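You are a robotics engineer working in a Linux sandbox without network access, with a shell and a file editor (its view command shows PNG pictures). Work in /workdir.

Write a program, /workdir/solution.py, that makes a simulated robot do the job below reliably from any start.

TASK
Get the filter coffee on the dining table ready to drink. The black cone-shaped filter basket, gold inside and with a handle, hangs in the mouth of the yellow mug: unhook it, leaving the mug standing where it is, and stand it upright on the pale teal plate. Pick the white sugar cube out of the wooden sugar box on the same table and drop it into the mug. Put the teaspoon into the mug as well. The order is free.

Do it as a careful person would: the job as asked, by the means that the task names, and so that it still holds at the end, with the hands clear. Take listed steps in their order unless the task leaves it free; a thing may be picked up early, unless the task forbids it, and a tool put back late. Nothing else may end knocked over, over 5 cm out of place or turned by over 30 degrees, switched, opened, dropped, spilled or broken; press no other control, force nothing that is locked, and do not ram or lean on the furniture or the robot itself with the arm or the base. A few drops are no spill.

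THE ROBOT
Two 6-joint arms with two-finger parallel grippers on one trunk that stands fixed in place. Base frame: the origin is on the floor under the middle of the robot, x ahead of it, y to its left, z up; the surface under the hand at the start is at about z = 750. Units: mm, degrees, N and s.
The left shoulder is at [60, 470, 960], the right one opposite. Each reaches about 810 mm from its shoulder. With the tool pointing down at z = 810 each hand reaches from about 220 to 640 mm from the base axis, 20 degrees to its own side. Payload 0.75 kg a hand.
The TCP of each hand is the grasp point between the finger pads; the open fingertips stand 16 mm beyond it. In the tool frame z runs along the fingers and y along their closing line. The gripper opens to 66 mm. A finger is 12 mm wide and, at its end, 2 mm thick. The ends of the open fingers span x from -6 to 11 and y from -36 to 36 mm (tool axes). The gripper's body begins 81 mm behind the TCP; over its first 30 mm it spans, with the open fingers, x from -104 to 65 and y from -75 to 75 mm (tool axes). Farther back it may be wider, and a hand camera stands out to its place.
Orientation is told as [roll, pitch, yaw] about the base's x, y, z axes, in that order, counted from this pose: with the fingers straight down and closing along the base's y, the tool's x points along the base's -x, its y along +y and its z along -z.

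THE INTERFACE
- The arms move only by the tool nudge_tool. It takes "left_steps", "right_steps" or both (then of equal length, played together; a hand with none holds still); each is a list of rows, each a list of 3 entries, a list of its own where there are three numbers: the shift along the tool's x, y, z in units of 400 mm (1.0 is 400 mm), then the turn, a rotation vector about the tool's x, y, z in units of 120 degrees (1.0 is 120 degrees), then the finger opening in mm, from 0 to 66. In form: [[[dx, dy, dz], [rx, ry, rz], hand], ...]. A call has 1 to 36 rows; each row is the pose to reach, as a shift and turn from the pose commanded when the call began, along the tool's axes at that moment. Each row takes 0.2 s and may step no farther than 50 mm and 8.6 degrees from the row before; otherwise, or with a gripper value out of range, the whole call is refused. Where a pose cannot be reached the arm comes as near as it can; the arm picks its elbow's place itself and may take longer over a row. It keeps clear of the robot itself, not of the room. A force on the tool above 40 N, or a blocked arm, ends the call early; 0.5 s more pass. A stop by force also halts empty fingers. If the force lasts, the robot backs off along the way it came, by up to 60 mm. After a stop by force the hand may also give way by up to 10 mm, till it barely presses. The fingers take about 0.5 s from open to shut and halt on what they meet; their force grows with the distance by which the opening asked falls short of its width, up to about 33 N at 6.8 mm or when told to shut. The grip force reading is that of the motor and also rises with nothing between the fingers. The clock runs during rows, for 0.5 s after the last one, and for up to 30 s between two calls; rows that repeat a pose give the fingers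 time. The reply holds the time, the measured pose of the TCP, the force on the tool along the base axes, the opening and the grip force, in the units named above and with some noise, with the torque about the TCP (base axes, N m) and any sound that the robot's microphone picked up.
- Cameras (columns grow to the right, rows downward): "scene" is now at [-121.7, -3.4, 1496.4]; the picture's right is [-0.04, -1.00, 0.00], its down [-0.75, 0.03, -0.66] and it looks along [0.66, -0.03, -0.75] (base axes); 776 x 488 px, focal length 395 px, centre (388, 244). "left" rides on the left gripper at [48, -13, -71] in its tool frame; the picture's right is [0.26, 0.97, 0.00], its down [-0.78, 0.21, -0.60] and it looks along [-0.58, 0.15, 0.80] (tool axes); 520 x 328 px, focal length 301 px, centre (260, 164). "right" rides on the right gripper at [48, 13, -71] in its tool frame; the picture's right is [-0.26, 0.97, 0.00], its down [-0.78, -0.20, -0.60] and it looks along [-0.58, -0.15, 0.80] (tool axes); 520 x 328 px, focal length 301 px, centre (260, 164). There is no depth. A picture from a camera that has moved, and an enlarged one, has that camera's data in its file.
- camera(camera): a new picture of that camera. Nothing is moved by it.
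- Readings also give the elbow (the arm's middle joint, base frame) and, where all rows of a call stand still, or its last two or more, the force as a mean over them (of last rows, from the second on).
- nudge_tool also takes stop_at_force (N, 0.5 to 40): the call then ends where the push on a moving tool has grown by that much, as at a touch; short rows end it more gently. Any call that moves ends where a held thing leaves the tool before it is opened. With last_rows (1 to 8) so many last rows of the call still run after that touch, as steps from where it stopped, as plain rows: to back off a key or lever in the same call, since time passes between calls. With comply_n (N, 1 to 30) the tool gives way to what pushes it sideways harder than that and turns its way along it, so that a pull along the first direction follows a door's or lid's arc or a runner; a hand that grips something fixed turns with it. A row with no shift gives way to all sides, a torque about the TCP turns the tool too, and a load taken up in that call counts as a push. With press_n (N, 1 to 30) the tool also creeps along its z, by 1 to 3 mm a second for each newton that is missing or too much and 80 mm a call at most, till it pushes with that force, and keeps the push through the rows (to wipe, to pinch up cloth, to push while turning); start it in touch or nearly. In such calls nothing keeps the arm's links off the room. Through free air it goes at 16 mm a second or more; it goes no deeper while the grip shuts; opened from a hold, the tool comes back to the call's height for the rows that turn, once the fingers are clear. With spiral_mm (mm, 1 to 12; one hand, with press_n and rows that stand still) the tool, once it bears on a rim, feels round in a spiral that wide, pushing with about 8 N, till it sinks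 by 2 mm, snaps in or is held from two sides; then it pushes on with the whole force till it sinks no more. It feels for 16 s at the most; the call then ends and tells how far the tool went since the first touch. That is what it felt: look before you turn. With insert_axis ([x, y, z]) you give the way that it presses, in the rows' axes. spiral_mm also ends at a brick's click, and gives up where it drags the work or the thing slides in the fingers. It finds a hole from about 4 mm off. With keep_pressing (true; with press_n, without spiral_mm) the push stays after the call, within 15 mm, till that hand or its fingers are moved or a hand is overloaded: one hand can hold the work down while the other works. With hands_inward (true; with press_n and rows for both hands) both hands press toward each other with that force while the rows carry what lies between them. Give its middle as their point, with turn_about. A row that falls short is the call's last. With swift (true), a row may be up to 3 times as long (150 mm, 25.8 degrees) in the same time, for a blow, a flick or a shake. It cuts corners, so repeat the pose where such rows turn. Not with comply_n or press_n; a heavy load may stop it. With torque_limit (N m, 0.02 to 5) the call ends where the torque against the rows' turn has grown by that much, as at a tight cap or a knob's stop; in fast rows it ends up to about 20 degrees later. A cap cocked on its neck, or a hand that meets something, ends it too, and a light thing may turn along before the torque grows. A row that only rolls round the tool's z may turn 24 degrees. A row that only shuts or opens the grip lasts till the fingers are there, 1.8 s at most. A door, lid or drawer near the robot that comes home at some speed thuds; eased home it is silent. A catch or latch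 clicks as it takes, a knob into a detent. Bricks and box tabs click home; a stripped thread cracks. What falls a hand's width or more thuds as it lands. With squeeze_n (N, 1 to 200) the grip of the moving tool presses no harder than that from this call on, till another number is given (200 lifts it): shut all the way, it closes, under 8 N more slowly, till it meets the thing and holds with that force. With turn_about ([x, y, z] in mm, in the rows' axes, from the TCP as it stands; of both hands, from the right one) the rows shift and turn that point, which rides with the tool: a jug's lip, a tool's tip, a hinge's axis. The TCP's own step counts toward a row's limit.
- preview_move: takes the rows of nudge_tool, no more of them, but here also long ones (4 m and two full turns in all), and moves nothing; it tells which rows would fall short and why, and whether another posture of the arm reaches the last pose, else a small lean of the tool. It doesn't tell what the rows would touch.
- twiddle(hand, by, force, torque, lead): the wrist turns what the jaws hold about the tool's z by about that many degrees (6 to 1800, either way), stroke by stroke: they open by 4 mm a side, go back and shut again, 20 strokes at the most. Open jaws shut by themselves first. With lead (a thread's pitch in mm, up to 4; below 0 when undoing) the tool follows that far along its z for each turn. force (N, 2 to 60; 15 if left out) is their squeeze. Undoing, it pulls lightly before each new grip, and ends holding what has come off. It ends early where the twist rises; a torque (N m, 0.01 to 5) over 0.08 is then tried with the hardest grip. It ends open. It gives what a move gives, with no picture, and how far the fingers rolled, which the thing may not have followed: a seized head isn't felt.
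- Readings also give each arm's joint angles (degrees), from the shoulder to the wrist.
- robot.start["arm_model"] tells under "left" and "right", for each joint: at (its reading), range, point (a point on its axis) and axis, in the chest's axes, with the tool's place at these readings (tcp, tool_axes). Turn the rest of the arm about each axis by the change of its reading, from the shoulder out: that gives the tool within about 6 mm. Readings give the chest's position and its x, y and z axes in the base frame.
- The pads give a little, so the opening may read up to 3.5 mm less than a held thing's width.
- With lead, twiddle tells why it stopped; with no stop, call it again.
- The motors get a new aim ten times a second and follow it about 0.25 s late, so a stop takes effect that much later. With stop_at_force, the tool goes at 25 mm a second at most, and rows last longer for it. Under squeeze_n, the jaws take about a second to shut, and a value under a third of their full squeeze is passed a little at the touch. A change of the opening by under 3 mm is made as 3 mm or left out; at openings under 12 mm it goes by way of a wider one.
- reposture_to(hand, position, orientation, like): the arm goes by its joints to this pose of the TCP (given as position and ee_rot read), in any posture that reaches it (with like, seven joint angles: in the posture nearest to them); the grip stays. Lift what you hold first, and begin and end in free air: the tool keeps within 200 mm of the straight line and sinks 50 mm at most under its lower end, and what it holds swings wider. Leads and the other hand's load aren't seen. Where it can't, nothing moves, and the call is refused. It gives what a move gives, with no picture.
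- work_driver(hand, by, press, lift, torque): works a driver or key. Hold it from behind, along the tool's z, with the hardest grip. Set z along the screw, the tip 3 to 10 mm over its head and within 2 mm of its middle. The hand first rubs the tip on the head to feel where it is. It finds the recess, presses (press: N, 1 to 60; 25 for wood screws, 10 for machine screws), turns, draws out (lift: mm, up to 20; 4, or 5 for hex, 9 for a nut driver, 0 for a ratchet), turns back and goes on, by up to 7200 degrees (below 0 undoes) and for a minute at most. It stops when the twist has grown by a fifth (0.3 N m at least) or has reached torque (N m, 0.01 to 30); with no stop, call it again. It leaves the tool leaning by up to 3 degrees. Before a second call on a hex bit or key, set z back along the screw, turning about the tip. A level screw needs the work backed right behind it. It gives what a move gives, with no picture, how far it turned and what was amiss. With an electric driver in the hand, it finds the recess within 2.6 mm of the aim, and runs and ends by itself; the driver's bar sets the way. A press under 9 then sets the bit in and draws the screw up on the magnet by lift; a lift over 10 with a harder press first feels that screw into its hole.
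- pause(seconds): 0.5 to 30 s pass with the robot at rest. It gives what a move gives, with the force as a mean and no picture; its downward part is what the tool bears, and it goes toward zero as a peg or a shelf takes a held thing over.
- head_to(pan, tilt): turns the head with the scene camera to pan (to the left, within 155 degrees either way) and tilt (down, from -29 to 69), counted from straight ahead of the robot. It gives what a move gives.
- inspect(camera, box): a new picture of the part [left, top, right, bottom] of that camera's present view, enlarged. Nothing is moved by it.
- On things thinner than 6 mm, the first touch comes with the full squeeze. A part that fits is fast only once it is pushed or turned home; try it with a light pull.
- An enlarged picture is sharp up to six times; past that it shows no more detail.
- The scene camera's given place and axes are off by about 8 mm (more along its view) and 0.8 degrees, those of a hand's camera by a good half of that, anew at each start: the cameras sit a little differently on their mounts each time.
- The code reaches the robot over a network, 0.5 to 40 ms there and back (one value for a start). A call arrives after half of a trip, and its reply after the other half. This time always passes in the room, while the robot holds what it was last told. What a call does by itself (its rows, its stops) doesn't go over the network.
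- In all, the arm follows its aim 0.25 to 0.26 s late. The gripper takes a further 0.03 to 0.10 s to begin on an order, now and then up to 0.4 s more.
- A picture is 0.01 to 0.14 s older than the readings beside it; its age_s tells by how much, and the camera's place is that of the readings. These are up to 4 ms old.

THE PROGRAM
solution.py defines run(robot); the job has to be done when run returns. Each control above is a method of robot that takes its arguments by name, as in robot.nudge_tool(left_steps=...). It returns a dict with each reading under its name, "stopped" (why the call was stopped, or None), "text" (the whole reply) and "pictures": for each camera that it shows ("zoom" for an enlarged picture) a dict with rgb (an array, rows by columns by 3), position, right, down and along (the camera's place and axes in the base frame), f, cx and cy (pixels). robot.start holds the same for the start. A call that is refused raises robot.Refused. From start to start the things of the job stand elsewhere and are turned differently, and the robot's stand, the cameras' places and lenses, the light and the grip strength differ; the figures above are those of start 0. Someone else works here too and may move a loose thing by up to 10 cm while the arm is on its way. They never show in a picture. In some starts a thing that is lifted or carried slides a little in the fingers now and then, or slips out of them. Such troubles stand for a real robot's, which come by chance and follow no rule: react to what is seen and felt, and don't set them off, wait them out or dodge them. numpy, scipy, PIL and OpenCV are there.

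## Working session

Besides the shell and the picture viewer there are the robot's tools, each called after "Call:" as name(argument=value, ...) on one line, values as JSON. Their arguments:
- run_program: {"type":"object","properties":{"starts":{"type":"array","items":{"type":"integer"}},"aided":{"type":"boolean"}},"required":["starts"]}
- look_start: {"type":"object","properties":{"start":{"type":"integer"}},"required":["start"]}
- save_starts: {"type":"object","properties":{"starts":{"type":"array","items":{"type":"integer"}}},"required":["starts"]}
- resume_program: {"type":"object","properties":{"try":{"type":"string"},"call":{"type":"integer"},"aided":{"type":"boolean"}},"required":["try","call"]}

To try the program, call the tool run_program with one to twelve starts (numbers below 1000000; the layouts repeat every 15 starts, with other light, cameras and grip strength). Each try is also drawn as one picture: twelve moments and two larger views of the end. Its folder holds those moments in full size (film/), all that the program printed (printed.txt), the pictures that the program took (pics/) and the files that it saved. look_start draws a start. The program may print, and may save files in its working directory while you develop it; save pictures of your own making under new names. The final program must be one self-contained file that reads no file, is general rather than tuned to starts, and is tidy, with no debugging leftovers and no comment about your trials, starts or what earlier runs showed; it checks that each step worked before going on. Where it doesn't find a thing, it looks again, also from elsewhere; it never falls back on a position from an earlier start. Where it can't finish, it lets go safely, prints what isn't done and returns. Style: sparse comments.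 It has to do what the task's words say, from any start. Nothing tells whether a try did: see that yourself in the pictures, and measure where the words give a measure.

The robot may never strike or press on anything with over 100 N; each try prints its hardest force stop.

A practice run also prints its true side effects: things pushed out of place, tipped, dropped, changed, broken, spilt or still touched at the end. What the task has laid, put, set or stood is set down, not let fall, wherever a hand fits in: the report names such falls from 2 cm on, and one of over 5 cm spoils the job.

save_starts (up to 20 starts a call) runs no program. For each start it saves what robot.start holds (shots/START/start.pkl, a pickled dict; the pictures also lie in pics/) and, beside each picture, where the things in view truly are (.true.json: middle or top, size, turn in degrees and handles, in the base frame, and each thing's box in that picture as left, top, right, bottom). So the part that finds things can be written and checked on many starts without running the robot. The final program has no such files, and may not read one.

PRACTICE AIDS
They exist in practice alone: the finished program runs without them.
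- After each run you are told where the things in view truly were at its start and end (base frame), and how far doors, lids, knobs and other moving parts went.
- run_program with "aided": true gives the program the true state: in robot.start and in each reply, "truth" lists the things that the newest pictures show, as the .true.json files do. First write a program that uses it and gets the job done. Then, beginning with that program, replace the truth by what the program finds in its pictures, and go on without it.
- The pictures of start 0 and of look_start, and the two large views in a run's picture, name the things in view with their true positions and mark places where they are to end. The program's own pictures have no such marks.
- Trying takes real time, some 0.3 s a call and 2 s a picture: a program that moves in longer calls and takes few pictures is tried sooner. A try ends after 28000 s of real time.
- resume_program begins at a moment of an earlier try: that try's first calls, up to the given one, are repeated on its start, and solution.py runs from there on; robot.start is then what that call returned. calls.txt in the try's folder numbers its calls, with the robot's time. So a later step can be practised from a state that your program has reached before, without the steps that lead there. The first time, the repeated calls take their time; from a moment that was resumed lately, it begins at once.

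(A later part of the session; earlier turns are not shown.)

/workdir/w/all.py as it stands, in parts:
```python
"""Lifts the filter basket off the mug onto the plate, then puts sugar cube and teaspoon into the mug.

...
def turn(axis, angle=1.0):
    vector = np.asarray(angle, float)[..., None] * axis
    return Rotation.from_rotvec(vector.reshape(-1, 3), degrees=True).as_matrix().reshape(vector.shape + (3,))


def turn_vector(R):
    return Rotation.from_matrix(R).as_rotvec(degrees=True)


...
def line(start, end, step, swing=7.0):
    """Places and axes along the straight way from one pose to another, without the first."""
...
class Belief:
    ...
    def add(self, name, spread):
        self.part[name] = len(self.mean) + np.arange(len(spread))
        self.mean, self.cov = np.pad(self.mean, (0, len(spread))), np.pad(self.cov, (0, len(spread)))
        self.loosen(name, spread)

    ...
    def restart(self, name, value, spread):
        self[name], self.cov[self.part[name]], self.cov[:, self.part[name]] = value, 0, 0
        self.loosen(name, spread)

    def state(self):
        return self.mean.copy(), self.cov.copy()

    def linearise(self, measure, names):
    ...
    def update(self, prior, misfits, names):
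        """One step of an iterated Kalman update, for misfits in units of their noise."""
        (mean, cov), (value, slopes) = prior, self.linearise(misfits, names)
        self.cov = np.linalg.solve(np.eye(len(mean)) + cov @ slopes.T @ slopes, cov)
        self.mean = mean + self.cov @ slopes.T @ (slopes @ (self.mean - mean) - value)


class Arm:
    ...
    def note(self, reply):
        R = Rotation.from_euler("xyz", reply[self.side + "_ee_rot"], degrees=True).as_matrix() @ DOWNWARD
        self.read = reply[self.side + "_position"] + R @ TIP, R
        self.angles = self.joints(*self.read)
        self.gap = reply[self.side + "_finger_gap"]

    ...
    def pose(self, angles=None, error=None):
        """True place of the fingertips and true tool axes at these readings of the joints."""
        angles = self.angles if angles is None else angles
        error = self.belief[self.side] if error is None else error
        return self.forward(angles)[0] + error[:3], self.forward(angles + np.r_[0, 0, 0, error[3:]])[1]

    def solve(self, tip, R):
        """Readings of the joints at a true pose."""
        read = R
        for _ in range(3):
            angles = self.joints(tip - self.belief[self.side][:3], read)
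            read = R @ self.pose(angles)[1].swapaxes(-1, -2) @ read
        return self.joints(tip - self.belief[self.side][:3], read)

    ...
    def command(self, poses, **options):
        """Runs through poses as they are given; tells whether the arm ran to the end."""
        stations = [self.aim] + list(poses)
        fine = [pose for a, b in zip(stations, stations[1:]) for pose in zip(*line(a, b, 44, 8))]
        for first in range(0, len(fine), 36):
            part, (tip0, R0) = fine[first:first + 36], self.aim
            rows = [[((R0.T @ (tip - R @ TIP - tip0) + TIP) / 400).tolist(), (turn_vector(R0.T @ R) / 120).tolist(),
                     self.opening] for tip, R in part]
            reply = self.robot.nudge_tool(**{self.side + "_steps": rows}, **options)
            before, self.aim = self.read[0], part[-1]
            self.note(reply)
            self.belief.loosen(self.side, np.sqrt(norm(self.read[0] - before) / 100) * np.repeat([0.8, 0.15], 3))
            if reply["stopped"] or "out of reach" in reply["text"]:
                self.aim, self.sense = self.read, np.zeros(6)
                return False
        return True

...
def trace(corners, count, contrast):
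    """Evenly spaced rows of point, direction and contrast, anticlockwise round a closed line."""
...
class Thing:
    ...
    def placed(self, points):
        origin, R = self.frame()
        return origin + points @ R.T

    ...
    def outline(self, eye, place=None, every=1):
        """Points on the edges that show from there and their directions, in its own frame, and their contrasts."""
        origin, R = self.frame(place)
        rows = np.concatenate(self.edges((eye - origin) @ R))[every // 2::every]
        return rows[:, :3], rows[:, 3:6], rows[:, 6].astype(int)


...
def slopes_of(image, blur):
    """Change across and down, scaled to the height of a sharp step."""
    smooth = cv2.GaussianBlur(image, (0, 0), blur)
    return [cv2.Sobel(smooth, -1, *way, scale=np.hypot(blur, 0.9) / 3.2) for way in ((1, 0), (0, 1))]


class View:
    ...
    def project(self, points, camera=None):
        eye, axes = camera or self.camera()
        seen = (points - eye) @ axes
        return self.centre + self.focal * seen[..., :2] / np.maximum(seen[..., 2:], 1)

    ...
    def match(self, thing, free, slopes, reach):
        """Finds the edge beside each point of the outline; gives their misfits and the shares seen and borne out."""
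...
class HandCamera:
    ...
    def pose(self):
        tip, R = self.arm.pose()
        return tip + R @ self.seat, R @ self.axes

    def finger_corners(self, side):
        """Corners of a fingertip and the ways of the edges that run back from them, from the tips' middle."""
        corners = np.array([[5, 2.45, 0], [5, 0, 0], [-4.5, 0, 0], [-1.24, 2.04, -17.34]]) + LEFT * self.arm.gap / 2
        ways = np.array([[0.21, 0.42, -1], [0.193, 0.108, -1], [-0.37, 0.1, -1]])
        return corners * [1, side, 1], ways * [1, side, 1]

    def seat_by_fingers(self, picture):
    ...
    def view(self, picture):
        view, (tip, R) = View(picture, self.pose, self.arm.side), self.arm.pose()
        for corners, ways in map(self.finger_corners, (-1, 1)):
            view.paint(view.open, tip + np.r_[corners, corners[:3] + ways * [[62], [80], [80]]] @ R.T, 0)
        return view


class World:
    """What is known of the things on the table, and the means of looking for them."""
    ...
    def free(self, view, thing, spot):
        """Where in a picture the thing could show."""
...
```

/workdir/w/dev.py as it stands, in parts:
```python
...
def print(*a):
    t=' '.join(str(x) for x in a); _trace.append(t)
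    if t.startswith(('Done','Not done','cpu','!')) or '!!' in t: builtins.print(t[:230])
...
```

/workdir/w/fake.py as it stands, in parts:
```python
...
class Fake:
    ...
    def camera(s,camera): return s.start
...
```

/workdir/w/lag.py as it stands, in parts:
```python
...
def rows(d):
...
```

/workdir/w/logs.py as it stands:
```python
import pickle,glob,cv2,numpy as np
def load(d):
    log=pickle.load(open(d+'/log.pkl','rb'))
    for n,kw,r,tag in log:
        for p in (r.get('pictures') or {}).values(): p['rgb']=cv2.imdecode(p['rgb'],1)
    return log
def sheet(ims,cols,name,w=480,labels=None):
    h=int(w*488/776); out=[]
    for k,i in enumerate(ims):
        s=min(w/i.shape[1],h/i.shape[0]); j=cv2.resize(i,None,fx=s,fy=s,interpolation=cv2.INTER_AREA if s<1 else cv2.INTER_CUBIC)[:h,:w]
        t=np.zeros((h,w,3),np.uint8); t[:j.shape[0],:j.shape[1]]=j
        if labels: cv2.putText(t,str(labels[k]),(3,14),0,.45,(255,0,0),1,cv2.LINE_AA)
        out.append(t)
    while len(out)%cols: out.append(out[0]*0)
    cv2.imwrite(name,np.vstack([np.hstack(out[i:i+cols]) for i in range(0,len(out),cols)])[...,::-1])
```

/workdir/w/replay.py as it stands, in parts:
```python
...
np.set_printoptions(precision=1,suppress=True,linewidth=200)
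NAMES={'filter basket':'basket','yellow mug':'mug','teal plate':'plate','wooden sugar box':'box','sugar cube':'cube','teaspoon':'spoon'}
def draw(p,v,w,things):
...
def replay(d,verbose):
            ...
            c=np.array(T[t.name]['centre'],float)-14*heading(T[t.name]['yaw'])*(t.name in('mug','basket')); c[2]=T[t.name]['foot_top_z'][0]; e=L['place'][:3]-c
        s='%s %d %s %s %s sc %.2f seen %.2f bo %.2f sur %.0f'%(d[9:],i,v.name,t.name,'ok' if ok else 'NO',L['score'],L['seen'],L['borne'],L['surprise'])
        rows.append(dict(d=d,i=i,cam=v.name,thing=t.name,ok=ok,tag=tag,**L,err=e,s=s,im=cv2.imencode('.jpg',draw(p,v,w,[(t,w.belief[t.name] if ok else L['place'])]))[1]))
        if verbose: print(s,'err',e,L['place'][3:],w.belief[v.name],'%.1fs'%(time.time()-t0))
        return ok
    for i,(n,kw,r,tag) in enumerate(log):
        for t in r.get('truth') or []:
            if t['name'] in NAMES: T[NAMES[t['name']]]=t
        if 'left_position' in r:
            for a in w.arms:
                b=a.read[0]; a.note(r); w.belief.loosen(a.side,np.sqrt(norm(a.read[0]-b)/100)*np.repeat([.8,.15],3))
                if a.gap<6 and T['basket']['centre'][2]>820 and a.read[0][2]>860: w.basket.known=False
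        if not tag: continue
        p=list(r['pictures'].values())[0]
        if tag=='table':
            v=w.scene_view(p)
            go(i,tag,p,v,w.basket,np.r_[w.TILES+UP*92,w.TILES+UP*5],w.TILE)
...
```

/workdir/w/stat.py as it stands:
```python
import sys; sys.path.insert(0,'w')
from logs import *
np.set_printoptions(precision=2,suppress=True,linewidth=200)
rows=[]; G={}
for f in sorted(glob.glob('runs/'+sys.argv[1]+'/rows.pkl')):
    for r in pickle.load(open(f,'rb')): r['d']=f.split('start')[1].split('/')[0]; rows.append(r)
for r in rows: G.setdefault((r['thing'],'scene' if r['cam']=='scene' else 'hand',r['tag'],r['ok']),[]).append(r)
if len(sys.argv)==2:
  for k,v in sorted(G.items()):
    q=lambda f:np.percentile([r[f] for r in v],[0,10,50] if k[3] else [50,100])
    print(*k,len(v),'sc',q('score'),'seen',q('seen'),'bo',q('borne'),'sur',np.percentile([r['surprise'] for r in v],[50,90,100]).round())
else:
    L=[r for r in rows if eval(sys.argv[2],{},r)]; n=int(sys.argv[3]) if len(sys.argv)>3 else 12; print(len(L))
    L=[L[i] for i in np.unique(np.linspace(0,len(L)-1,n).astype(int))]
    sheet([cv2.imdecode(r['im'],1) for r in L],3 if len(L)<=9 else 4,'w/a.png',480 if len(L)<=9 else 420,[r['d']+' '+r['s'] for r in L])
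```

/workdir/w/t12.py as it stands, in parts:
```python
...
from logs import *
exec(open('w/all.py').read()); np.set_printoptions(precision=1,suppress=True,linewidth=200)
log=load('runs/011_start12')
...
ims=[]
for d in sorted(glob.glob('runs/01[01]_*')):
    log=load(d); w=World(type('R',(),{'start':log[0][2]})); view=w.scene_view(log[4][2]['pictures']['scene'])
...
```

View /workdir/w/a.png

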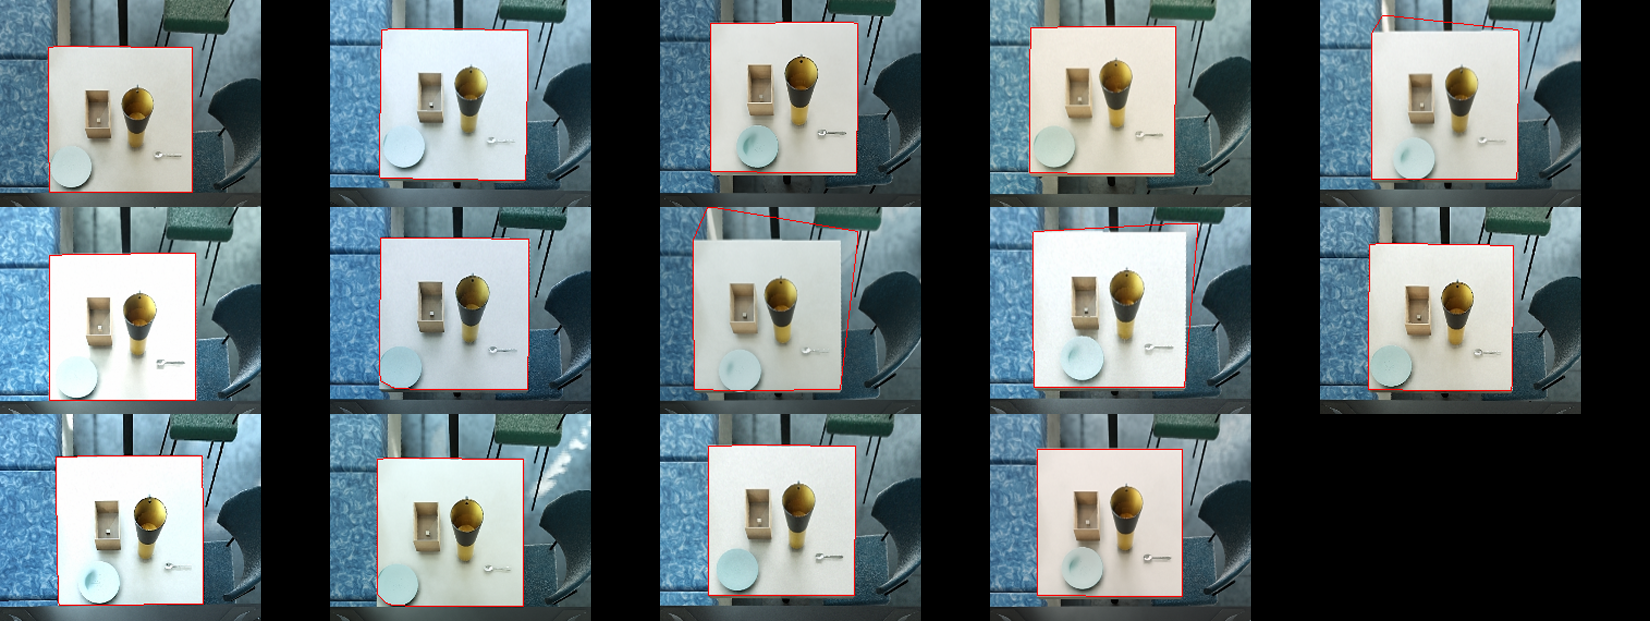

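```bash
cd /workdir; awk '/basket plan/{f=1} /scene cube/{f=0} f' runs/011_start12/trace.txt | grep -v "touch_down$" | grep -v "inspect\|plan right" | cut -c1-170 | head -70; echo; awk '/scene spoon/{f=1} f' runs/011_start2/trace.txt | grep -v "touch_down$" | grep -v "inspect\|spoon plan" | cut -c1-170 | sed -n 10,40p
```

```text
basket plan left 0.033858303776613356 -30.0 [517.2  21.1 902.1] [-51.1  32.9 -42.6  24.6  58.  -59.3]
  #22 t27.3 l 16 [455.8  36.6 956.2] [-5.1, -31.8, 0.8] F [-12.2, 18.4, -2.5] gap 43.9 follow travel close_in
     SEE 23 left basket ok sc 0.12 seen 0.58 bo 0.62 sur 67 [548.7 -39.1 841.6   0.2  -5.4   0. ] [ 2.4 -0.5 12.9 -4.9 -3.9 -3. ]
  #24 t29.3 l 7 [ 426.    47.4 1010.3] [-5.4, -31.9, 1.5] F [6.9, -8.8, -3.7] gap 43.9 follow glide shift
  #25 t32.9 l 15 [ 328.2  400.3 1064.5] [5.0, 2.6, -2.5] F [12.8, -5.8, 5.5] gap 43.9 follow travel park
     SEE 26 scene basket ok sc 0.59 seen 1.00 bo 1.00 sur 54 [511.5 -33.1 841.2   0.1   0.3   0. ] [-12.7   1.5  -1.2   0.5  -0.3   0.1]
     SEE 27 scene plate ok sc 0.52 seen 1.00 bo 0.99 sur -0 [350.6 171.7 750.1   0.   -0.4   0.1] [-12.3   1.3  -0.7   0.5  -0.2   0.1]
     SEE 28 scene mug ok sc 0.17 seen 0.38 bo 0.98 sur -1 [514.7 -32.8 750.    0.    0.    0.8] [-12.2   1.3  -0.9   0.6  -0.2   0.1]
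basket plan left 0.034467957021935676 -30.0 [518.1  20.8 901.1] [-51.1  32.7 -42.5  24.6  57.9 -59.2]
  #29 t37.1 l 16 [456.8  38.8 955.4] [-5.1, -31.6, 0.7] F [-11.7, 17.6, -2.0] gap 43.9 follow travel close_in
     SEE 30 left basket ok sc 0.11 seen 0.57 bo 0.60 sur 36 [549.6 -39.6 840.8   0.   -5.    0. ] [ 2.4 -0.5 13.8 -5.2 -3.6 -3. ]
  #31 t39.1 l 7 [ 428.1   48.3 1014.2] [-5.9, -32.1, 1.7] F [4.3, -4.9, -5.4] gap 43.9 follow glide shift
  #32 t42.7 l 15 [ 329.1  400.3 1064.9] [5.4, 2.2, -2.3] F [13.0, -5.6, 5.4] gap 43.9 follow travel park
     SEE 33 scene basket ok sc 0.57 seen 1.00 bo 0.99 sur 34 [510.8 -33.1 841.4   0.1   0.5   0. ] [-12.3   1.6  -0.6   0.5  -0.2   0. ]
     SEE 34 scene plate ok sc 0.52 seen 1.00 bo 0.98 sur -0 [350.4 171.7 750.1   0.   -0.4   0.1] [-12.    1.5  -0.2   0.6  -0.2   0. ]
     SEE 35 scene mug ok sc 0.16 seen 0.38 bo 0.98 sur -0 [514.3 -32.9 750.1   0.    0.   -3.4] [-12.    1.4  -0.4   0.6  -0.2   0. ]
basket plan left 0.030053515126331604 -30.0 [517.5  20.7 901.3] [-51.2  32.9 -43.1  24.9  57.4 -59.5]
  #36 t47.0 l 16 [456.   35.3 954.8] [-5.5, -31.8, 0.9] F [-12.0, 19.7, -2.9] gap 43.9 follow travel close_in
     SEE 37 left basket ok sc 0.10 seen 0.58 bo 0.60 sur 32 [549.8 -38.6 841.1   0.3  -5.2   0. ] [ 2.3 -0.4 14.8 -5.6 -3.4 -3. ]
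  #38 t49.0 l 7 [ 428.7   45.8 1009.8] [-5.8, -32.2, 1.6] F [7.9, -11.2, -1.5] gap 43.9 follow glide shift
  #39 t52.5 l 15 [ 327.9  401.9 1064.4] [5.6, 1.9, -2.5] F [10.6, -2.6, 2.7] gap 43.9 follow travel park
     SEE 40 scene basket ok sc 0.57 seen 1.00 bo 0.99 sur 28 [510.6 -33.3 841.3   0.1   0.5   0. ] [-12.1   1.8  -0.1   0.5  -0.2   0. ]
     SEE 41 scene plate ok sc 0.52 seen 1.00 bo 0.99 sur -1 [350.2 171.6 750.1  -0.   -0.4   0.2] [-11.9   1.7   0.2   0.6  -0.1   0. ]
     SEE 42 scene mug ok sc 0.16 seen 0.38 bo 0.95 sur -1 [513.9 -33.1 750.1   0.    0.   -5. ] [-11.9   1.6   0.1   0.6  -0.1   0. ]
basket plan left 0.026297264763577934 -30.0 [517.4  20.5 901.2] [-51.3  33.  -43.6  25.4  56.8 -59.8]
  #43 t56.8 l 16 [456.5  34.5 954. ] [-5.4, -32.2, 0.4] F [-12.0, 18.9, -2.4] gap 43.9 follow travel close_in
     SEE 44 left basket ok sc 0.12 seen 0.60 bo 0.60 sur 24 [515.3 -35.1 839.3   0.1  -0.2   0. ] [-18.9   2.5  13.9  -8.2  -2.2  -2.1]
  #45 t58.6 l 6 [516.7  23.8 922.8] [-5.2, -35.5, 0.7] F [-17.1, 20.4, -1.7] gap 43.9 follow glide steer
     SEE 46 left basket ok sc 0.12 seen 0.40 bo 0.68 sur 7 [515.5 -33.6 839.3   0.2  -0.4   0. ] [-19.5   0.9  12.2  -7.6  -1.7  -3.6]
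  #47 t60.0 l 4 [543.2  19.  886.6] [-4.1, -35.5, -2.2] F [-16.1, 18.3, 1.2] gap 43.9 follow glide steer
  #48 t60.9 l 2 [542.1  18.3 885.2] [-4.4, -35.2, -1.9] F [13.7, -17.2, -1.4] gap 43.9 follow glide steer
  #49 t61.8 l 2 [540.6  20.3 882.8] [-4.5, -35.0, -1.2] F [21.8, -25.8, -1.2] gap 43.9 follow glide steer
  #50 t62.8 l 2 [541.2  19.6 887.9] [-4.5, -35.6, -1.4] F [10.2, -11.9, -3.8] gap 43.9 follow glide steer
     SEE 51 left basket ok sc 0.10 seen 0.33 bo 0.78 sur 38 [528.9 -26.6 840.8   2.2  -4.5   0. ] [-18.6   0.9  11.3  -7.7  -1.8  -3.6]
  #52 t64.7 l 7 [506.9  31.5 943.3] [-4.8, -35.8, -1.2] F [17.6, -21.4, 0.3] gap 43.9 follow glide shift
  #53 t66.3 l 5 [507.4  33.1 988.7] [-4.4, -35.9, -0.2] F [-16.6, 21.3, -7.0] gap 43.9 follow glide shift
  #54 t70.0 l 16 [ 348.6  396.4 1065.2] [7.1, -0.2, -3.0] F [13.7, -5.8, 5.2] gap 43.9 follow travel park
     SEE 55 scene basket ok sc 0.61 seen 1.00 bo 1.00 sur 11 [510.2 -31.4 843.9   0.3   0.1   0. ] [-12.3   1.1  -1.2   0.5  -0.3   0.1]
     SEE 56 scene plate ok sc 0.52 seen 1.00 bo 0.99 sur -1 [351.3 171.1 750.1  -0.1  -0.5   0.3] [-12.1   1.   -0.9   0.5  -0.3   0.1]
     SEE 57 scene mug ok sc 0.16 seen 0.38 bo 0.97 sur 1 [515.4 -33.4 750.1   0.    0.   -7.9] [-12.1   1.   -1.    0.5  -0.3   0.1]
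basket plan left 0.012340927561300936 -35.0 [527.2  20.  904. ] [-48.9  34.6 -46.9  26.4  46.7 -48.1]
  #58 t74.3 l 16 [483.6  44.7 959.3] [-3.5, -38.6, -12.1] F [-8.4, 12.3, -0.5] gap 43.9 follow travel close_in
     SEE 59 left basket ok sc 0.19 seen 0.43 bo 0.94 sur 11 [508.2 -32.3 844.9  -0.2   0.4   0. ] [-5.5  3.3  6.1 -6.6 -0.9 -3. ]
  #60 t75.7 l 4 [503.9  26.7 933.1] [-6.0, -38.1, -10.7] F [-14.7, 16.3, -0.9] gap 43.9 follow glide steer
     SEE 61 left basket ok sc 0.22 seen 0.41 bo 0.90 sur 2 [507.7 -32.6 845.   -0.3   0.5   0. ] [-4.7  3.2  6.5 -6.6 -0.8 -2.6]
  #62 t77.1 l 4 [530.5  15.7 897. ] [-6.6, -38.2, -9.7] F [-16.1, 18.2, 0.0] gap 43.9 follow glide steer
  #63 t78.0 l 2 [529.5  15.5 896.4] [-6.9, -37.9, -9.6] F [4.9, -7.5, -5.3] gap 43.9 follow glide steer
  #64 t79.0 l 2 [529.4  15.6 896.6] [-6.9, -37.9, -9.6] F [14.7, -18.4, -2.6] gap 43.9 follow glide steer
  #65 t79.9 l 2 [530.1  16.9 896.7] [-6.3, -38.2, -10.0] F [19.7, -22.2, -1.3] gap 43.9 follow glide steer
     SEE 66 left basket ok sc 0.13 seen 0.29 bo 0.89 sur 0 [507.6 -32.5 845.1  -0.3   0.5   0. ] [-4.2  3.1  6.1 -6.6 -0.9 -2.7]
  #67 t80.9 l 2 [529.5  18.4 896.9] [-6.0, -37.8, -10.0] F [-1.1, 2.2, -8.5] gap 43.9 follow glide steer
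  #68 t81.8 l 2 [529.   16.6 899.6] [-6.7, -37.9, -9.8] F [3.7, -5.2, -6.4] gap 43.9 follow glide steer
  #69 t82.9 l 2 [528.9  15.4 900.4] [-6.9, -37.9, -10.0] F [4.1, -4.7, 0.6] gap 4.8 grip take move_basket
      * filter basket [528.0, -28.0, 883.0] yaw 2.0 tilt 1 [841.0, 925.0]
  #70 t84.7 l 6 [530.5  16.9 935.3] [-6.0, -37.8, -9.5] F [-1.1, 2.1, -10.4] gap 4.8 follow glide shift
      * filter basket [529.0, -27.0, 917.0] yaw 2.0 tilt 1 [876.0, 959.0]
  #71 t89.2 l 20 [344.  218.  850.9] [-12.4, -39.5, 20.4] F [0.5, -4.2, 5.3] gap 4.8 follow glide carry_basket
      * filter basket [360.0, 186.0, 826.0] yaw 32.0 tilt 1 [784.0, 869.0]
     SEE 72 scene plate ok sc 0.32 seen 1.00 bo 0.69 sur -0 [351.5 171.2 750.1  -0.1  -0.5   0.1] [-11.9   1.9  -0.5   0.5  -0.2  -0. ]
  #73 t90.8 l 5 [344.1 220.4 821.3] [-12.1, -38.9, 19.5] F [-0.1, -2.0, 7.9] gap 4.8 follow glide steer
      * filter basket [361.0, 190.0, 797.0] yaw 32.0 tilt 1 [754.0, 839.0]
  #76 t93.4 l 1 [345.  221.7 820.4] [-11.5, -39.1, 19.3] F [-0.5, -1.7, 7.2] gap 5.1 touch_down stand_basket move_basket
      * filter basket [363.0, 191.0, 798.0] yaw 33.0 tilt 3 [753.0, 842.0]
  #77 t94.5 l 2 [343.5 222.6 817.6] [-11.3, -38.6, 19.3] F [-0.4, -3.9, 7.1] gap 43.9 grip let_go move_basket
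      * filter basket [364.0, 189.0, 796.0] yaw 31.0 tilt 0 [756.0, 836.0]
  #78 t96.5 l 7 [307.9 220.9 869.2] [-11.7, -39.5, 20.2] F [7.9, -11.4, -7.5] gap 43.9 follow glide shift
  #79 t99.8 l 14 [ 333.3  397.3 1068.8] [6.0, -0.6, -1.9] F [0.4, -0.9, -9.6] gap 43.9 follow travel park
     SEE 81 scene basket ok sc 0.53 seen 1.00 bo 0.88 sur 0 [354.3 177.1 755.2  -0.1   0.3   0. ] [-11.8   1.9  -0.3   0.5  -0.2  -0.1]
     SEE 82 scene plate ok sc 0.38 seen 0.73 bo 0.98 sur -1 [351.4 171.3 750.1  -0.1  -0.5   0.2] [-11.7   1.8  -0.2   0.6  -0.2  -0.1]
     SEE 83 scene mug ok sc 0.45 seen 1.00 bo 0.77 sur 0 [514.  -33.7 750.1  -0.   -0.1  -7. ] [-11.3   1.8   0.6   0.5  -0.1  -0.1]

  #90 t118.7 r 1 [ 444.1 -216.5  756.3] [-2.4, 29.7, -93.6] F [-12.2, -9.4, 9.1] gap 29.2 touch_down move_spoon place_spoon
  #91 t119.8 r 2 [ 443.5 -214.5  756.4] [-2.5, 29.5, -93.8] F [-9.0, -5.3, 6.2] gap 10.8 grip take move_spoon
      * teaspoon [440.0, -178.0, 754.0] yaw 91.0 tilt 1 [750.0, 757.0]
  #92 t122.2 r 9 [ 443.1 -214.4  813.5] [-2.5, 29.4, -93.1] F [-4.2, -0.4, -0.5] gap 0.0 follow glide shift
  #92 !! stopped in row 7 (right hand): the held thing left the tool; the commanded pose is now the measured one []
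      * teaspoon [441.0, -184.0, 753.0] yaw 92.0 tilt 0 [750.0, 757.0]
  #93 t123.3 r 2 [ 443.2 -214.3  813.6] [-2.5, 29.4, -93.1] F [-3.1, -1.4, -0.3] gap 36.1 grip let_go move_spoon
  #94 t125.0 r 6 [ 441.1 -214.8  860.8] [-3.0, 29.4, -93.2] F [-1.9, 1.1, -9.2] gap 36.1 follow glide shift
  #95 t129.3 r 19 [ 332.2 -399.3 1077. ] [1.9, 1.4, -1.7] F [1.3, 1.2, -8.1] gap 36.1 follow travel park
     SEE 96 scene mug ok sc 0.42 seen 1.00 bo 0.79 sur -0 [511.8 -29.3 750.2   0.   -0.3   0.7] [  8.9   5.  -10.4   0.2   0.    0.6]
! mouth [np.int64(15), np.int64(0), np.int64(0)]
     SEE 99 scene spoon ok sc 0.51 seen 1.00 bo 0.95 sur 0 [ 440.9 -182.2  750.     0.     0.    91.7] [  8.8   5.2 -10.3   0.1   0.    0.6]
     SEE 100 scene mug ok sc 0.41 seen 1.00 bo 0.80 sur -0 [511.8 -29.4 750.2   0.   -0.4   1.2] [  9.    5.1 -10.2   0.1   0.    0.6]
  #102 t139.7 r 18 [ 447.2 -247.2  844.9] [-1.8, 29.4, -90.9] F [2.4, -0.6, 5.4] gap 29.9 follow travel close_in
     SEE 103 right spoon ok sc 0.28 seen 0.51 bo 1.00 sur 0 [ 440.8 -182.1  750.    -0.     0.    91.5] [-3.6 -1.1  0.2 -1.7 -0.9 -1.7]
  #104 t141.3 r 5 [ 445.1 -241.5  790. ] [-2.1, 29.4, -92.0] F [2.6, -1.4, 4.7] gap 29.9 follow glide steer
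     SEE 105 right spoon ok sc 0.24 seen 0.42 bo 0.98 sur 0 [ 440.4 -182.2  750.    -0.     0.    91.4] [-3.3 -1.  -0.2 -1.7 -0.8 -1.6]
  #106 t142.5 r 3 [ 443.4 -228.4  767.7] [-2.8, 29.2, -92.3] F [-10.3, -4.9, 5.2] gap 29.9 follow glide steer
     SEE 107 right spoon ok sc 0.25 seen 0.45 bo 0.97 sur 0 [ 440.5 -182.3  750.    -0.     0.    91.4] [-3.4 -1.  -0.6 -1.7 -0.8 -1.6]
  #108 t143.5 r 2 [ 444.5 -222.4  759.6] [-1.7, 29.0, -91.7] F [-12.3, -5.8, 5.4] gap 29.9 follow glide steer
  #112 t147.0 r 1 [ 445.6 -217.9  756.5] [-2.0, 29.6, -92.0] F [2.5, 3.6, 1.6] gap 29.9 touch_down move_spoon place_spoon
  #113 t148.1 r 2 [ 445.9 -219.   756.5] [-2.0, 29.5, -92.1] F [2.0, 3.0, 3.3] gap 10.6 grip take move_spoon
  #114 t150.4 r 9 [ 442.7 -222.5  822.4] [-2.7, 29.0, -92.1] F [-1.3, -0.3, -9.4] gap 10.6 follow glide shift
      * teaspoon [439.0, -187.0, 819.0] yaw 92.0 tilt 1 [815.0, 823.0]
  #115 t151.9 r 5 [ 443.  -222.5  868.3] [-2.7, 29.1, -92.1] F [-1.5, -0.7, -9.7] gap 10.6 follow glide shift
      * teaspoon [440.0, -187.0, 865.0] yaw 92.0 tilt 1 [861.0, 869.0]
mug plan right 0.021508069974791315 [526.3 -25.7 867.3] [ 51.9  36.6 -60.9 -49.2  36.6  73.9]
  #116 t157.1 r 23 [552.3 -19.4 971. ] [2.9, -46.5, 10.1] F [-11.3, -12.9, -0.8] gap 10.6 follow travel into_mug
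      * teaspoon [541.0, -16.0, 940.0] yaw -163.0 tilt 76 [875.0, 1004.0]
     SEE 117 scene mug ok sc 0.43 seen 1.00 bo 0.79 sur -1 [511.6 -29.4 750.2   0.   -0.4   1.6] [  9.2   5.4 -10.    0.2   0.1   0.6]
  #118 t160.1 r 12 [532.3 -25.9 872.7] [2.7, -46.9, 9.8] F [3.2, 3.6, 5.6] gap 10.6 follow glide steer
```

```bash
cd /workdir; grep "SEE 1[47] " runs/011_start12/trace.txt; python w/stat.py '01[01]_*' 'thing=="basket" and cam!="scene" and (d=="12" or borne<0.7)' 20
```

```text
     SEE 14 left basket ok sc 0.14 seen 0.81 bo 0.87 sur 14 [514.1 -33.3 839.6  -0.1  -0.    0. ] [ 4.1 -1.   8.5 -4.6 -4.8 -3.5]
     SEE 14 left box ok sc 0.18 seen 0.39 bo 0.94 sur 4 [609.4 136.1 749.8  -0.    0.2  -0.1] [ 4.  -0.8 11.5 -4.7 -4.1 -3. ]
     SEE 17 right basket ok sc 0.50 seen 1.00 bo 0.88 sur 2 [510.  -32.2 841.7   0.1   0.1   0. ] [ 3.  -0.9 -1.5 -1.5 -0.3  2.1]
     SEE 17 right box ok sc 0.24 seen 0.40 bo 1.00 sur 1 [608.  136.4 749.8  -0.    0.3  -0.1] [ 2.1 -0.3 -1.8 -2.2 -0.6  2.7]
     SEE 17 right plate ok sc 0.15 seen 0.43 bo 1.00 sur 1 [352.2 171.3 750.    0.1  -0.2   0. ] [ 1.9 -0.1 -1.2 -2.2 -0.5  2.8]
15
```

View /workdir/w/a.png

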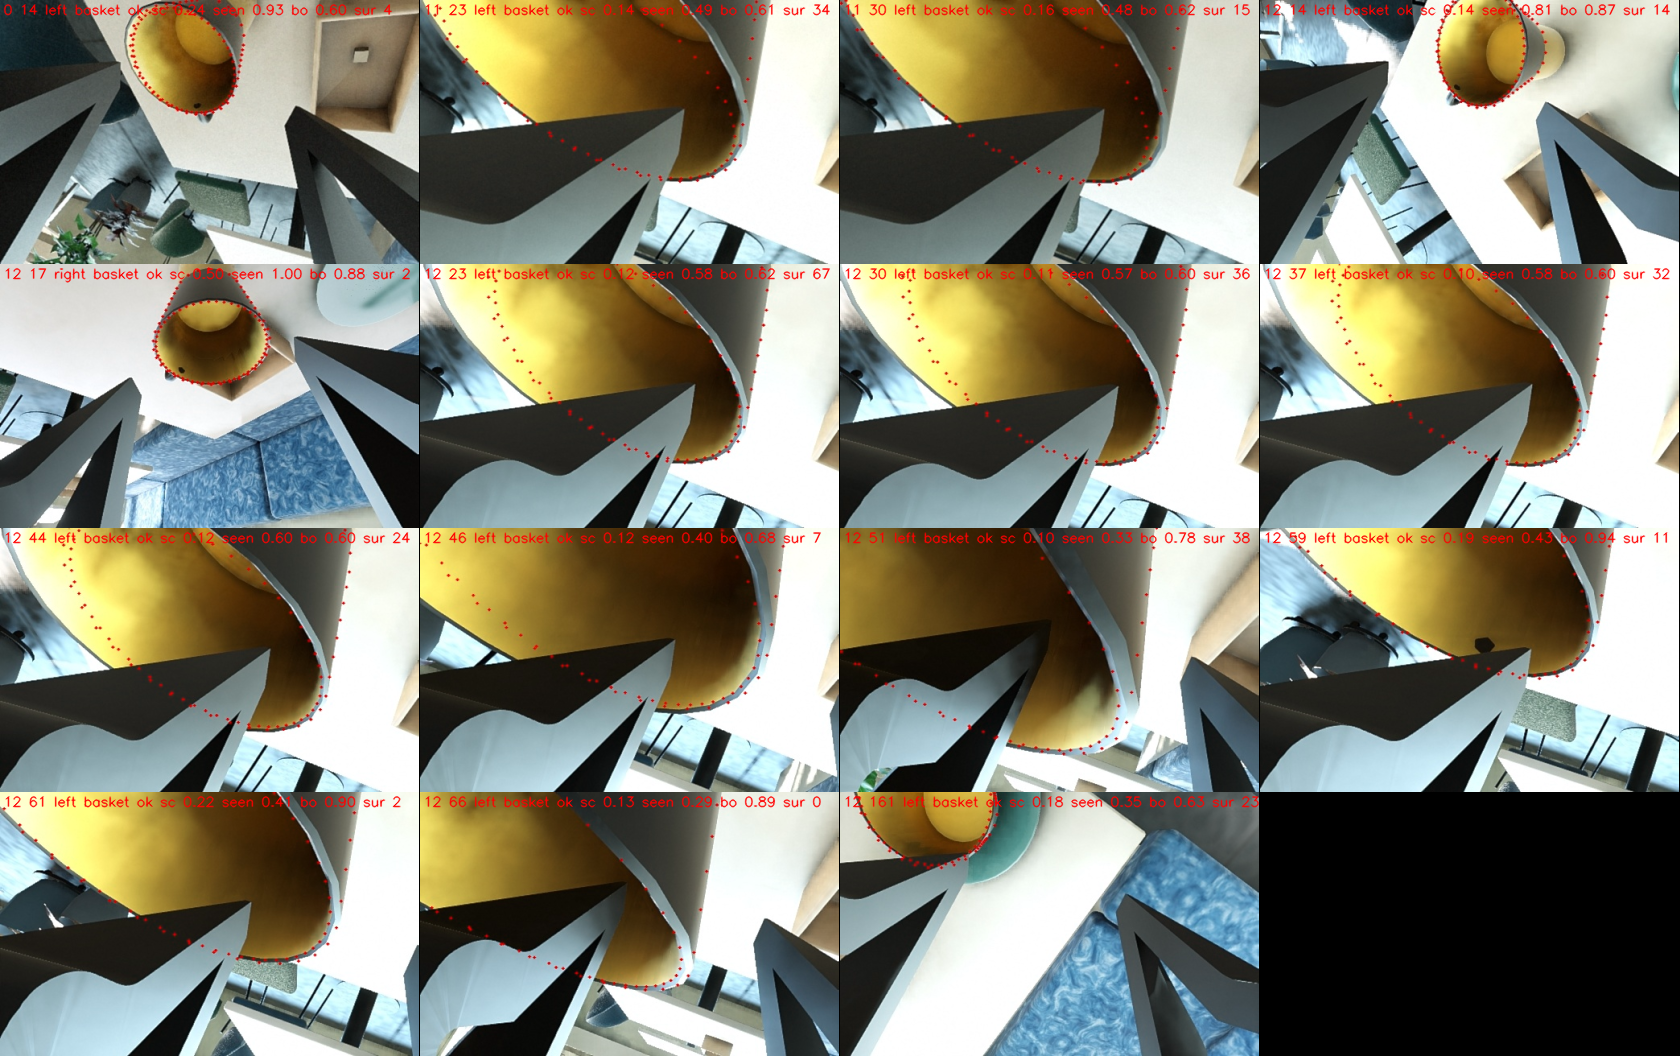

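```bash
cd /workdir; cat > w/t13.py <<'E'
import sys,time; sys.path.insert(0,'w')
from logs import *
exec(open('w/all.py').read()); np.set_printoptions(precision=1,suppress=True,linewidth=200)
ims=[];lab=[]
for d in sorted(glob.glob('runs/01[01]_*')):
    log=load(d); w=World(type('R',(),{'start':log[0][2]})); a=w.arms[0]; c=w.cameras[a]; out=[]
    for i,(n,kw,r,tag) in enumerate(log):
        if n=='start' or n=='camera' and kw['camera']=='left':
            if n!='start': a.note(last)
            p=r['pictures']['left']; c.seat_cost=0; c.seat_by_fingers(p); out.append('%d %s %.2f'%(i,c.seat-c.told,c.seat_cost))
            if i==14:
                v=c.view(p); im=p['rgb'].copy(); tip,R=a.pose()
                for side in(-1,1):
                    co,ways=c.finger_corners(side)
                    for k in range(3): cv2.line(im,*[tuple(np.round(u).astype(int).tolist()) for u in v.project(tip+np.array([co[k],co[k]+30*ways[k]])@R.T)],(255,0,0),1)
                    cv2.circle(im,tuple(np.round(v.project(tip+R@co[3])).astype(int).tolist()),2,(255,0,0),-1)
                ims.append(im); lab.append(d[9:])
        if 'time' in r and 'left_position' in r: last=r
    tr=open(d+'/trace.txt').read().split('\n'); e=[l[l.rindex('['):] for l in tr if 'SEE' in l and ' left ' in l and ' ok ' in l]
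    k=len([l for l in tr if 'SEE 14 ' in l and ' ok ' in l])
    print(d[9:],out[:2],e[k-1],e[k],e[-1])
sheet(ims,4,'w/a.png',420,lab)
E
python w/t13.py
```

```text
start0 ['0 [-1.3  1.   5.6] -0.57', '14 [-1.3  0.9  5.3] -0.64'] [ 3.1  1.  -0.4  2.5  1.8  0.4] [ 4.7 -3.8 -5.7  3.4  1.5  0.1] [ 3.  -5.2 -5.7  3.5  1.1 -0.3]
start1 ['0 [ 0.6 -0.6 -1. ] -0.64', '14 [ 0.6 -0.6 -0.5] -0.70'] [ 3.6 -1.   2.4 -0.5 -1.3  1.4] [ 2.8 -0.   1.7 -0.6 -1.1  1.5] [ 5.4 -1.2  2.6 -1.  -0.6  1.1]
start10 ['0 [ 2.5 -3.9  0.5] -0.72', '14 [ 2.5 -3.9  0. ] -0.67'] [-0.4 -0.7  0.3 -1.4  0.3 -0.7] [-0.1  5.1 -2.1 -1.9  0.9 -0.2] [-2.4  0.7 -2.5 -2.4  1.4 -0.3]
start11 ['0 [-2.7  1.5  7.3] -0.71', '14 [-2.7  1.5  7.1] -0.66'] [-0.2  0.1  5.  -3.  -1.4 -1.2] [ 0.7  0.1  3.9 -3.1 -1.1 -1.2] [-1.9  3.8 -1.1 -3.7  0.3 -1.4]
start12 ['0 [ 3.1  0.6 -4.2] -0.73', '14 [ 3.1  0.6 -4.5] -0.69'] [ 4.  -0.8 11.5 -4.7 -4.1 -3. ] [ 2.4 -0.5 12.9 -4.9 -3.9 -3. ] [ 4.2 -5.9  0.9 -9.4 -2.  -3.5]
start13 ['0 [0.8 4.5 8.5] -0.67', '14 [0.9 4.5 8.6] -0.64'] [-0.4 -0.7 -1.2  0.2  0.6  0.9] [ 2.1  3.3 -1.   0.2  0.6  1.3] [-0.6 -0.3 -1.4  0.1  0.8  1.2]
start2 ['0 [0.6 1.8 0.2] -0.70', '14 [0.6 1.9 0. ] -0.64'] [-2.3 -3.2 -0.3  1.5 -2.3 -1.6] [-2.4 -6.1  1.6  1.8 -2.2 -1.7] [-2.1 -6.1  3.5  1.7 -2.1 -2. ]
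start3 ['0 [-1.2  1.8  2.9] -0.61', '14 [-1.1  1.8  3.1] -0.69'] [ 0.8  3.7 -1.  -0.4  3.   4.6] [ 2.8  7.  -3.2 -0.4  3.   4.4] [-0.5  0.3 -2.3 -0.4  3.1  3.7]
start4 ['0 [-1.6 -3.   3.7] -0.71', '14 [-1.6 -3.   3.3] -0.63'] [-2.4  1.6 -1.4 -0.8  0.5  1.5] [-3.5  0.2  0.1 -0.5  0.5  1.1] [-2.9  0.6  0.6 -0.8  0.8  1.4]
start5 ['0 [ 16.   -0.2 -12.7] -0.68', '14 [ 16.   -0.2 -12.7] -0.67'] [ 1.2  0.3 -2.1  0.4 -0.6 -0.3] [-0.4 -1.4 -2.1  0.6 -0.2 -0.5] [-2.6  2.1 -1.8  1.9 -0.1 -1.5]
start6 ['0 [-2.1  3.2 11.2] -0.63', '14 [-2.   3.2 11.5] -0.67'] [ 1.9  1.9 -0.9  1.  -0.6  6. ] [ 3.  -0.1  0.5  1.1 -0.4  5.7] [3.8 0.8 0.7 0.1 0.  6.2]
start7 ['0 [-0.9  4.3  5.1] -0.65', '14 [-0.9  4.3  4.5] -0.68'] [ 0.1  0.4 -1.3  3.   0.2  0.5] [-0.6 -4.6 -2.4  3.  -0.1  0.9] [-0.6 -5.6 -3.9  3.2 -0.5  0.3]
start8 ['0 [4.5 0.3 3.2] -0.73', '14 [4.4 0.4 3.2] -0.67'] [ 0.4 -0.2 -0.5  0.4 -0.8 -3. ] [ 0.1 -6.2  0.4  0.2 -0.6 -3. ] [ 2.5 -4.3  1.3  0.2 -0.7 -3.5]
start9 ['0 [12.9 -3.4 -6.5] -0.68', '14 [12.8 -3.4 -6.4] -0.68'] [ 1.5  2.4 -0.8  0.1  2.8  2.6] [2.3 0.7 1.6 0.4 2.2 1.7] [ 0.7 -0.6 -2.   1.1  2.1  1. ]
```

```bash
cd /workdir; cat > w/t14.py <<'E'
import sys,time; sys.path.insert(0,'w')
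from logs import *
exec(open('w/all.py').read()); np.set_printoptions(precision=1,suppress=True,linewidth=200)
ims=[];lab=[]
for d,idx in (('runs/011_start12',(14,23,59,61)),('runs/011_start11',(14,23,30,32))):
    log=load(d); w=World(type('R',(),{'start':log[0][2]})); a=w.arms[0]; c=w.cameras[a]; b=w.belief
    T={t['name']:np.array(t['centre'],float) for n,kw,r,tag in log[:8] for t in r.get('truth') or []}
    m=T['yellow mug']; print(d,m,T['filter basket'])
    for i,(n,kw,r,tag) in enumerate(log):
        if i in idx:
            a.note(last); p=list(r['pictures'].values())[0]
            if i==14: c.seat_by_fingers(p)
            v=c.view(p); slopes=slopes_of(v.logs,1.2); best=[]
            for z,be,tw in itertools.product((-10,0,10),(-4,-2,0,2),(-7,-5,-3)):
                for t,pl in((w.basket,[m[0]-12.5,m[1],842,0,0,0]),(w.mug,[m[0]-12.5,m[1],750,0,0,0]),(w.box,[m[0]+80,m[1]+170,750,0,0,0])): b.restart(t.name,pl,[.5,.5,.5,.2,.2,.2]); t.known=True
                b.restart('left',[0,0,z,tw,be,-2],[10,10,10,4,4,4]); fresh=b.state(); th=[t for t in (w.basket,w.box) if t is w.basket or i==14]
                for steps in (6,4,3,2.5,2,1.5,1,.6,0,0):
                    ms=[v.match(t,w.free(v,t,t.origin),slopes,steps*t.STEP) for t in th]
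                    b.update(fresh,lambda:np.concatenate([x[0]() for x in ms]),['left']+[t.name for t in th])
                best.append((sum(x[2] for x in ms),b['left'].copy(),np.sqrt(np.diag(b.cov)[b.part['left']]),[round(x[2],2) for x in ms]))
            best.sort(key=lambda x:-x[0]); print(i,a.angles,*best[0][1:],'|',*best[3][1:2]); b['left']=best[0][1]; im=p['rgb'].copy()
            for t in (w.basket,w.mug,w.box):
                for u in v.project(t.placed(t.outline(v.camera()[0])[0])):
                    if abs(u).max()<3000: cv2.circle(im,tuple(np.round(u*16).astype(int).tolist()),16,(255,0,0),-1,cv2.LINE_AA,4)
            ims.append(im); lab.append(i)
        if 'time' in r and 'left_position' in r: last=r
sheet(ims,3,'w/a.png',560,lab)
E
python w/t14.py
```

```text
runs/011_start12 [525. -30. 796.] [524. -30. 882.]
14 [-38.3  57.5 -57.9 -24.8  60.7 -45.9] [ 5.2  2.7 15.3 -5.  -3.4 -3.5] [2.1 1.8 1.8 0.5 0.7 0.4] [np.float64(0.95), np.float64(0.83)] | [ 5.6  2.6 15.5 -5.  -3.2 -3.5]
23 [-55.4  47.2 -55.4  26.2  61.2 -63.4] [ 0.3  4.1 -0.5 -5.8 -1.4 -2.9] [4.1 2.9 2.3 1.5 1.3 3.1] [np.float64(0.97)] | [ 2.2  5.3 -1.6 -6.1 -2.1 -1.9]
59 [-52.2  50.5 -63.1  28.6  47.7 -52.7] [-0.8  4.6  4.1 -5.7 -0.7 -2.3] [6.  1.9 4.6 2.  1.5 3.3] [np.float64(0.95)] | [ 2.4  4.3  1.2 -6.  -1.3 -2.6]
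61 [-51.   44.3 -57.4  26.4  45.6 -51.6] [ 2.8  4.8  2.3 -5.9 -1.3 -2.3] [6.2 1.2 4.  2.1 1.6 3.4] [np.float64(0.92)] | [ 2.   4.5  2.  -4.8 -1.3 -3.7]
runs/011_start11 [575.  20. 796.] [574.  20. 882.]
14 [-33.2  58.3 -57.6 -22.4  65.  -33.9] [ 5.1  2.8  7.8 -3.2 -0.8 -1.9] [1.9 1.8 1.6 0.5 0.6 0.4] [np.float64(0.97), np.float64(0.95)] | [ 4.7  2.4  7.4 -3.  -1.  -2. ]
23 [-46.2  50.1 -59.2  20.   54.5 -55.3] [ 3.6  6.  -2.6 -3.4  0.6 -1.7] [4.8 2.6 3.6 1.8 1.3 3.2] [np.float64(0.94)] | [ 4.7  6.1 -4.  -3.4  0.2 -2. ]
30 [-46.1  50.4 -59.6  19.6  54.2 -55.2] [ 2.4  5.9 -1.1 -3.5  1.  -1.6] [4.7 2.7 3.5 1.8 1.3 3.2] [np.float64(0.94)] | [ 4.4  6.1 -3.7 -3.4  0.2 -2. ]
32 [-44.   39.1 -43.5  17.4  58.1 -51.3] [ 6.5  6.5 -4.1 -3.3 -0.3 -1.7] [5.9 1.5 5.3 2.3 2.2 3.5] [np.float64(0.98)] | [ 5.6  6.3 -3.9 -2.6 -0.4 -2.1]
```

```bash
cd /workdir; cat > w/t15.py <<'E'
# true camera pose (as tip shift + base rotation vector) for every hand picture, with its information matrix
import sys,time; sys.path.insert(0,'w')
from logs import *
exec(open('w/all.py').read()); np.set_printoptions(precision=1,suppress=True,linewidth=200)
out=[]
for d in sorted(glob.glob('runs/01[01]_*')):
    log=load(d); rows=pickle.load(open(d+'/rows.pkl','rb')); w=World(type('R',(),{'start':log[0][2]})); b=w.belief; b.add('x',[1]*6)
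    tr=[l for l in open(d+'/trace.txt') if 'SEE' in l]; T={}; looks={}
    for r,l in zip(rows,tr):
        if r['cam']!='scene' and r['ok']: looks.setdefault(r['i'],[]).append((r,np.array(l[l.rindex('[')+1:l.rindex(']')].split(),float)))
    for i,(n,kw,r,tag) in enumerate(log):
        for t in r.get('truth') or []: T[t['name']]=t
        if n=='nudge_tool':
            for a in w.arms:
                if a.side+'_steps' in kw:
                    old=a.angles; a.note(r); a.sense=np.where(abs(a.angles-old)>.3,np.sign(a.angles-old),a.sense)
        if i not in looks: continue
        a=[a for a in w.arms if a.side==kw['camera']][0]; c=w.cameras[a]; p=list(r['pictures'].values())[0]
        if n=='camera': c.seat_by_fingers(p)
        m=np.array(T['yellow mug']['centre'],float)-[12.5,0,0]; P={'mug':[*m[:2],750,0,0,0]}
        for k,nm,z in(('box','wooden sugar box',750),('plate','teal plate',750),('spoon','teaspoon',750),('cube','sugar cube',756)):
            if nm in T: P[k]=[*T[nm]['centre'][:2],z,0,0,T[nm]['yaw']]
        if 'box' not in P: P['box']=[m[0]+92.5,m[1]+170,750,0,0,0]
        if 'cube' not in P: P['cube']=[m[0]+77.5,m[1]+170,756,0,0,0]
        bc=np.array(T['filter basket']['centre'])
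        if abs(bc-m-[11.5,0,86]).max()<1.6: P['basket']=[*m[:2],842,0,0,0]
        th=[t for t in w.things if t.name in [x[0]['thing'] for x in looks[i]] and t.name in P]
        if not th: continue
        b[a.side]=looks[i][-1][1]; tip0,R0=a.pose(); v=c.view(p); tipr,Rr=a.read
        def cam(): R=turn(b['x'][3:])@Rr; return tipr+b['x'][:3]+R@c.seat,R@c.axes
        v.camera=cam; slopes=slopes_of(v.logs,1.2); best=[]
        x0=np.r_[tip0-tipr,turn_vector(R0@Rr.T)]; dx=np.mean([np.array(P[x[0]['thing']][:3])-x[0]['place'][:3] for x in looks[i] if x[0]['thing'] in P],0); x0[:3]+=dx
        for t in w.things: t.known=t.name in P
        for dz in ((0,-8,8,-14) if th[0] is w.basket else (0,)):
            for t in w.things:
                if t.known: b.restart(t.name,P[t.name],[.5,.5,.5,.2,.2,.4])
            b.restart('x',x0+[0,0,dz,0,0,0],[10,10,10,4,4,4]); fresh=b.state()
            for steps in (4,2.5,2,1.5,1,.6,0,0):
                ms=[v.match(t,w.free(v,t,t.origin),slopes,steps*t.STEP) for t in th]
                f=lambda:np.concatenate([x[0]() for x in ms]); b.update(fresh,f,['x']+[t.name for t in th])
            val,S=b.linearise(f,['x']+[t.name for t in th]); best.append((np.mean([x[2] for x in ms]),b['x'].copy(),val,S,fresh))
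        bo,x,val,S,fresh=max(best,key=lambda x:x[0]); ix=b.part['x']; C=fresh[1].copy(); C[ix]=0; C[:,ix]=0
        N=np.linalg.inv(np.eye(len(val))+S@C@S.T); Sx=S[:,ix]
        H=Sx.T@N@Sx; xx=x0+np.linalg.solve(H+np.eye(6)*1e-5,H@(x-x0)) 
        # undo the pull of the prior
        Pi=np.diag(1/np.square([10,10,10,4,4,4.])); g=(H+Pi)@x-Pi@fresh[0][ix]
        out.append(dict(d=d[9:],i=i,side=a.side,things=[t.name for t in th],bo=bo,x=x,H=H,g=g,angles=a.angles.copy(),sense=a.sense.copy(),seat=c.seat.copy(),read=a.read))
pickle.dump(out,open('w/poses.pkl','wb')); print(len(out),np.percentile([o['bo'] for o in out],[0,5,10,50]))
E
time python w/t15.py
```

```text
207 [0.  0.6 0.8 0.9]
real	1m3.185s
user	1m2.414s
sys	0m1.259s
```

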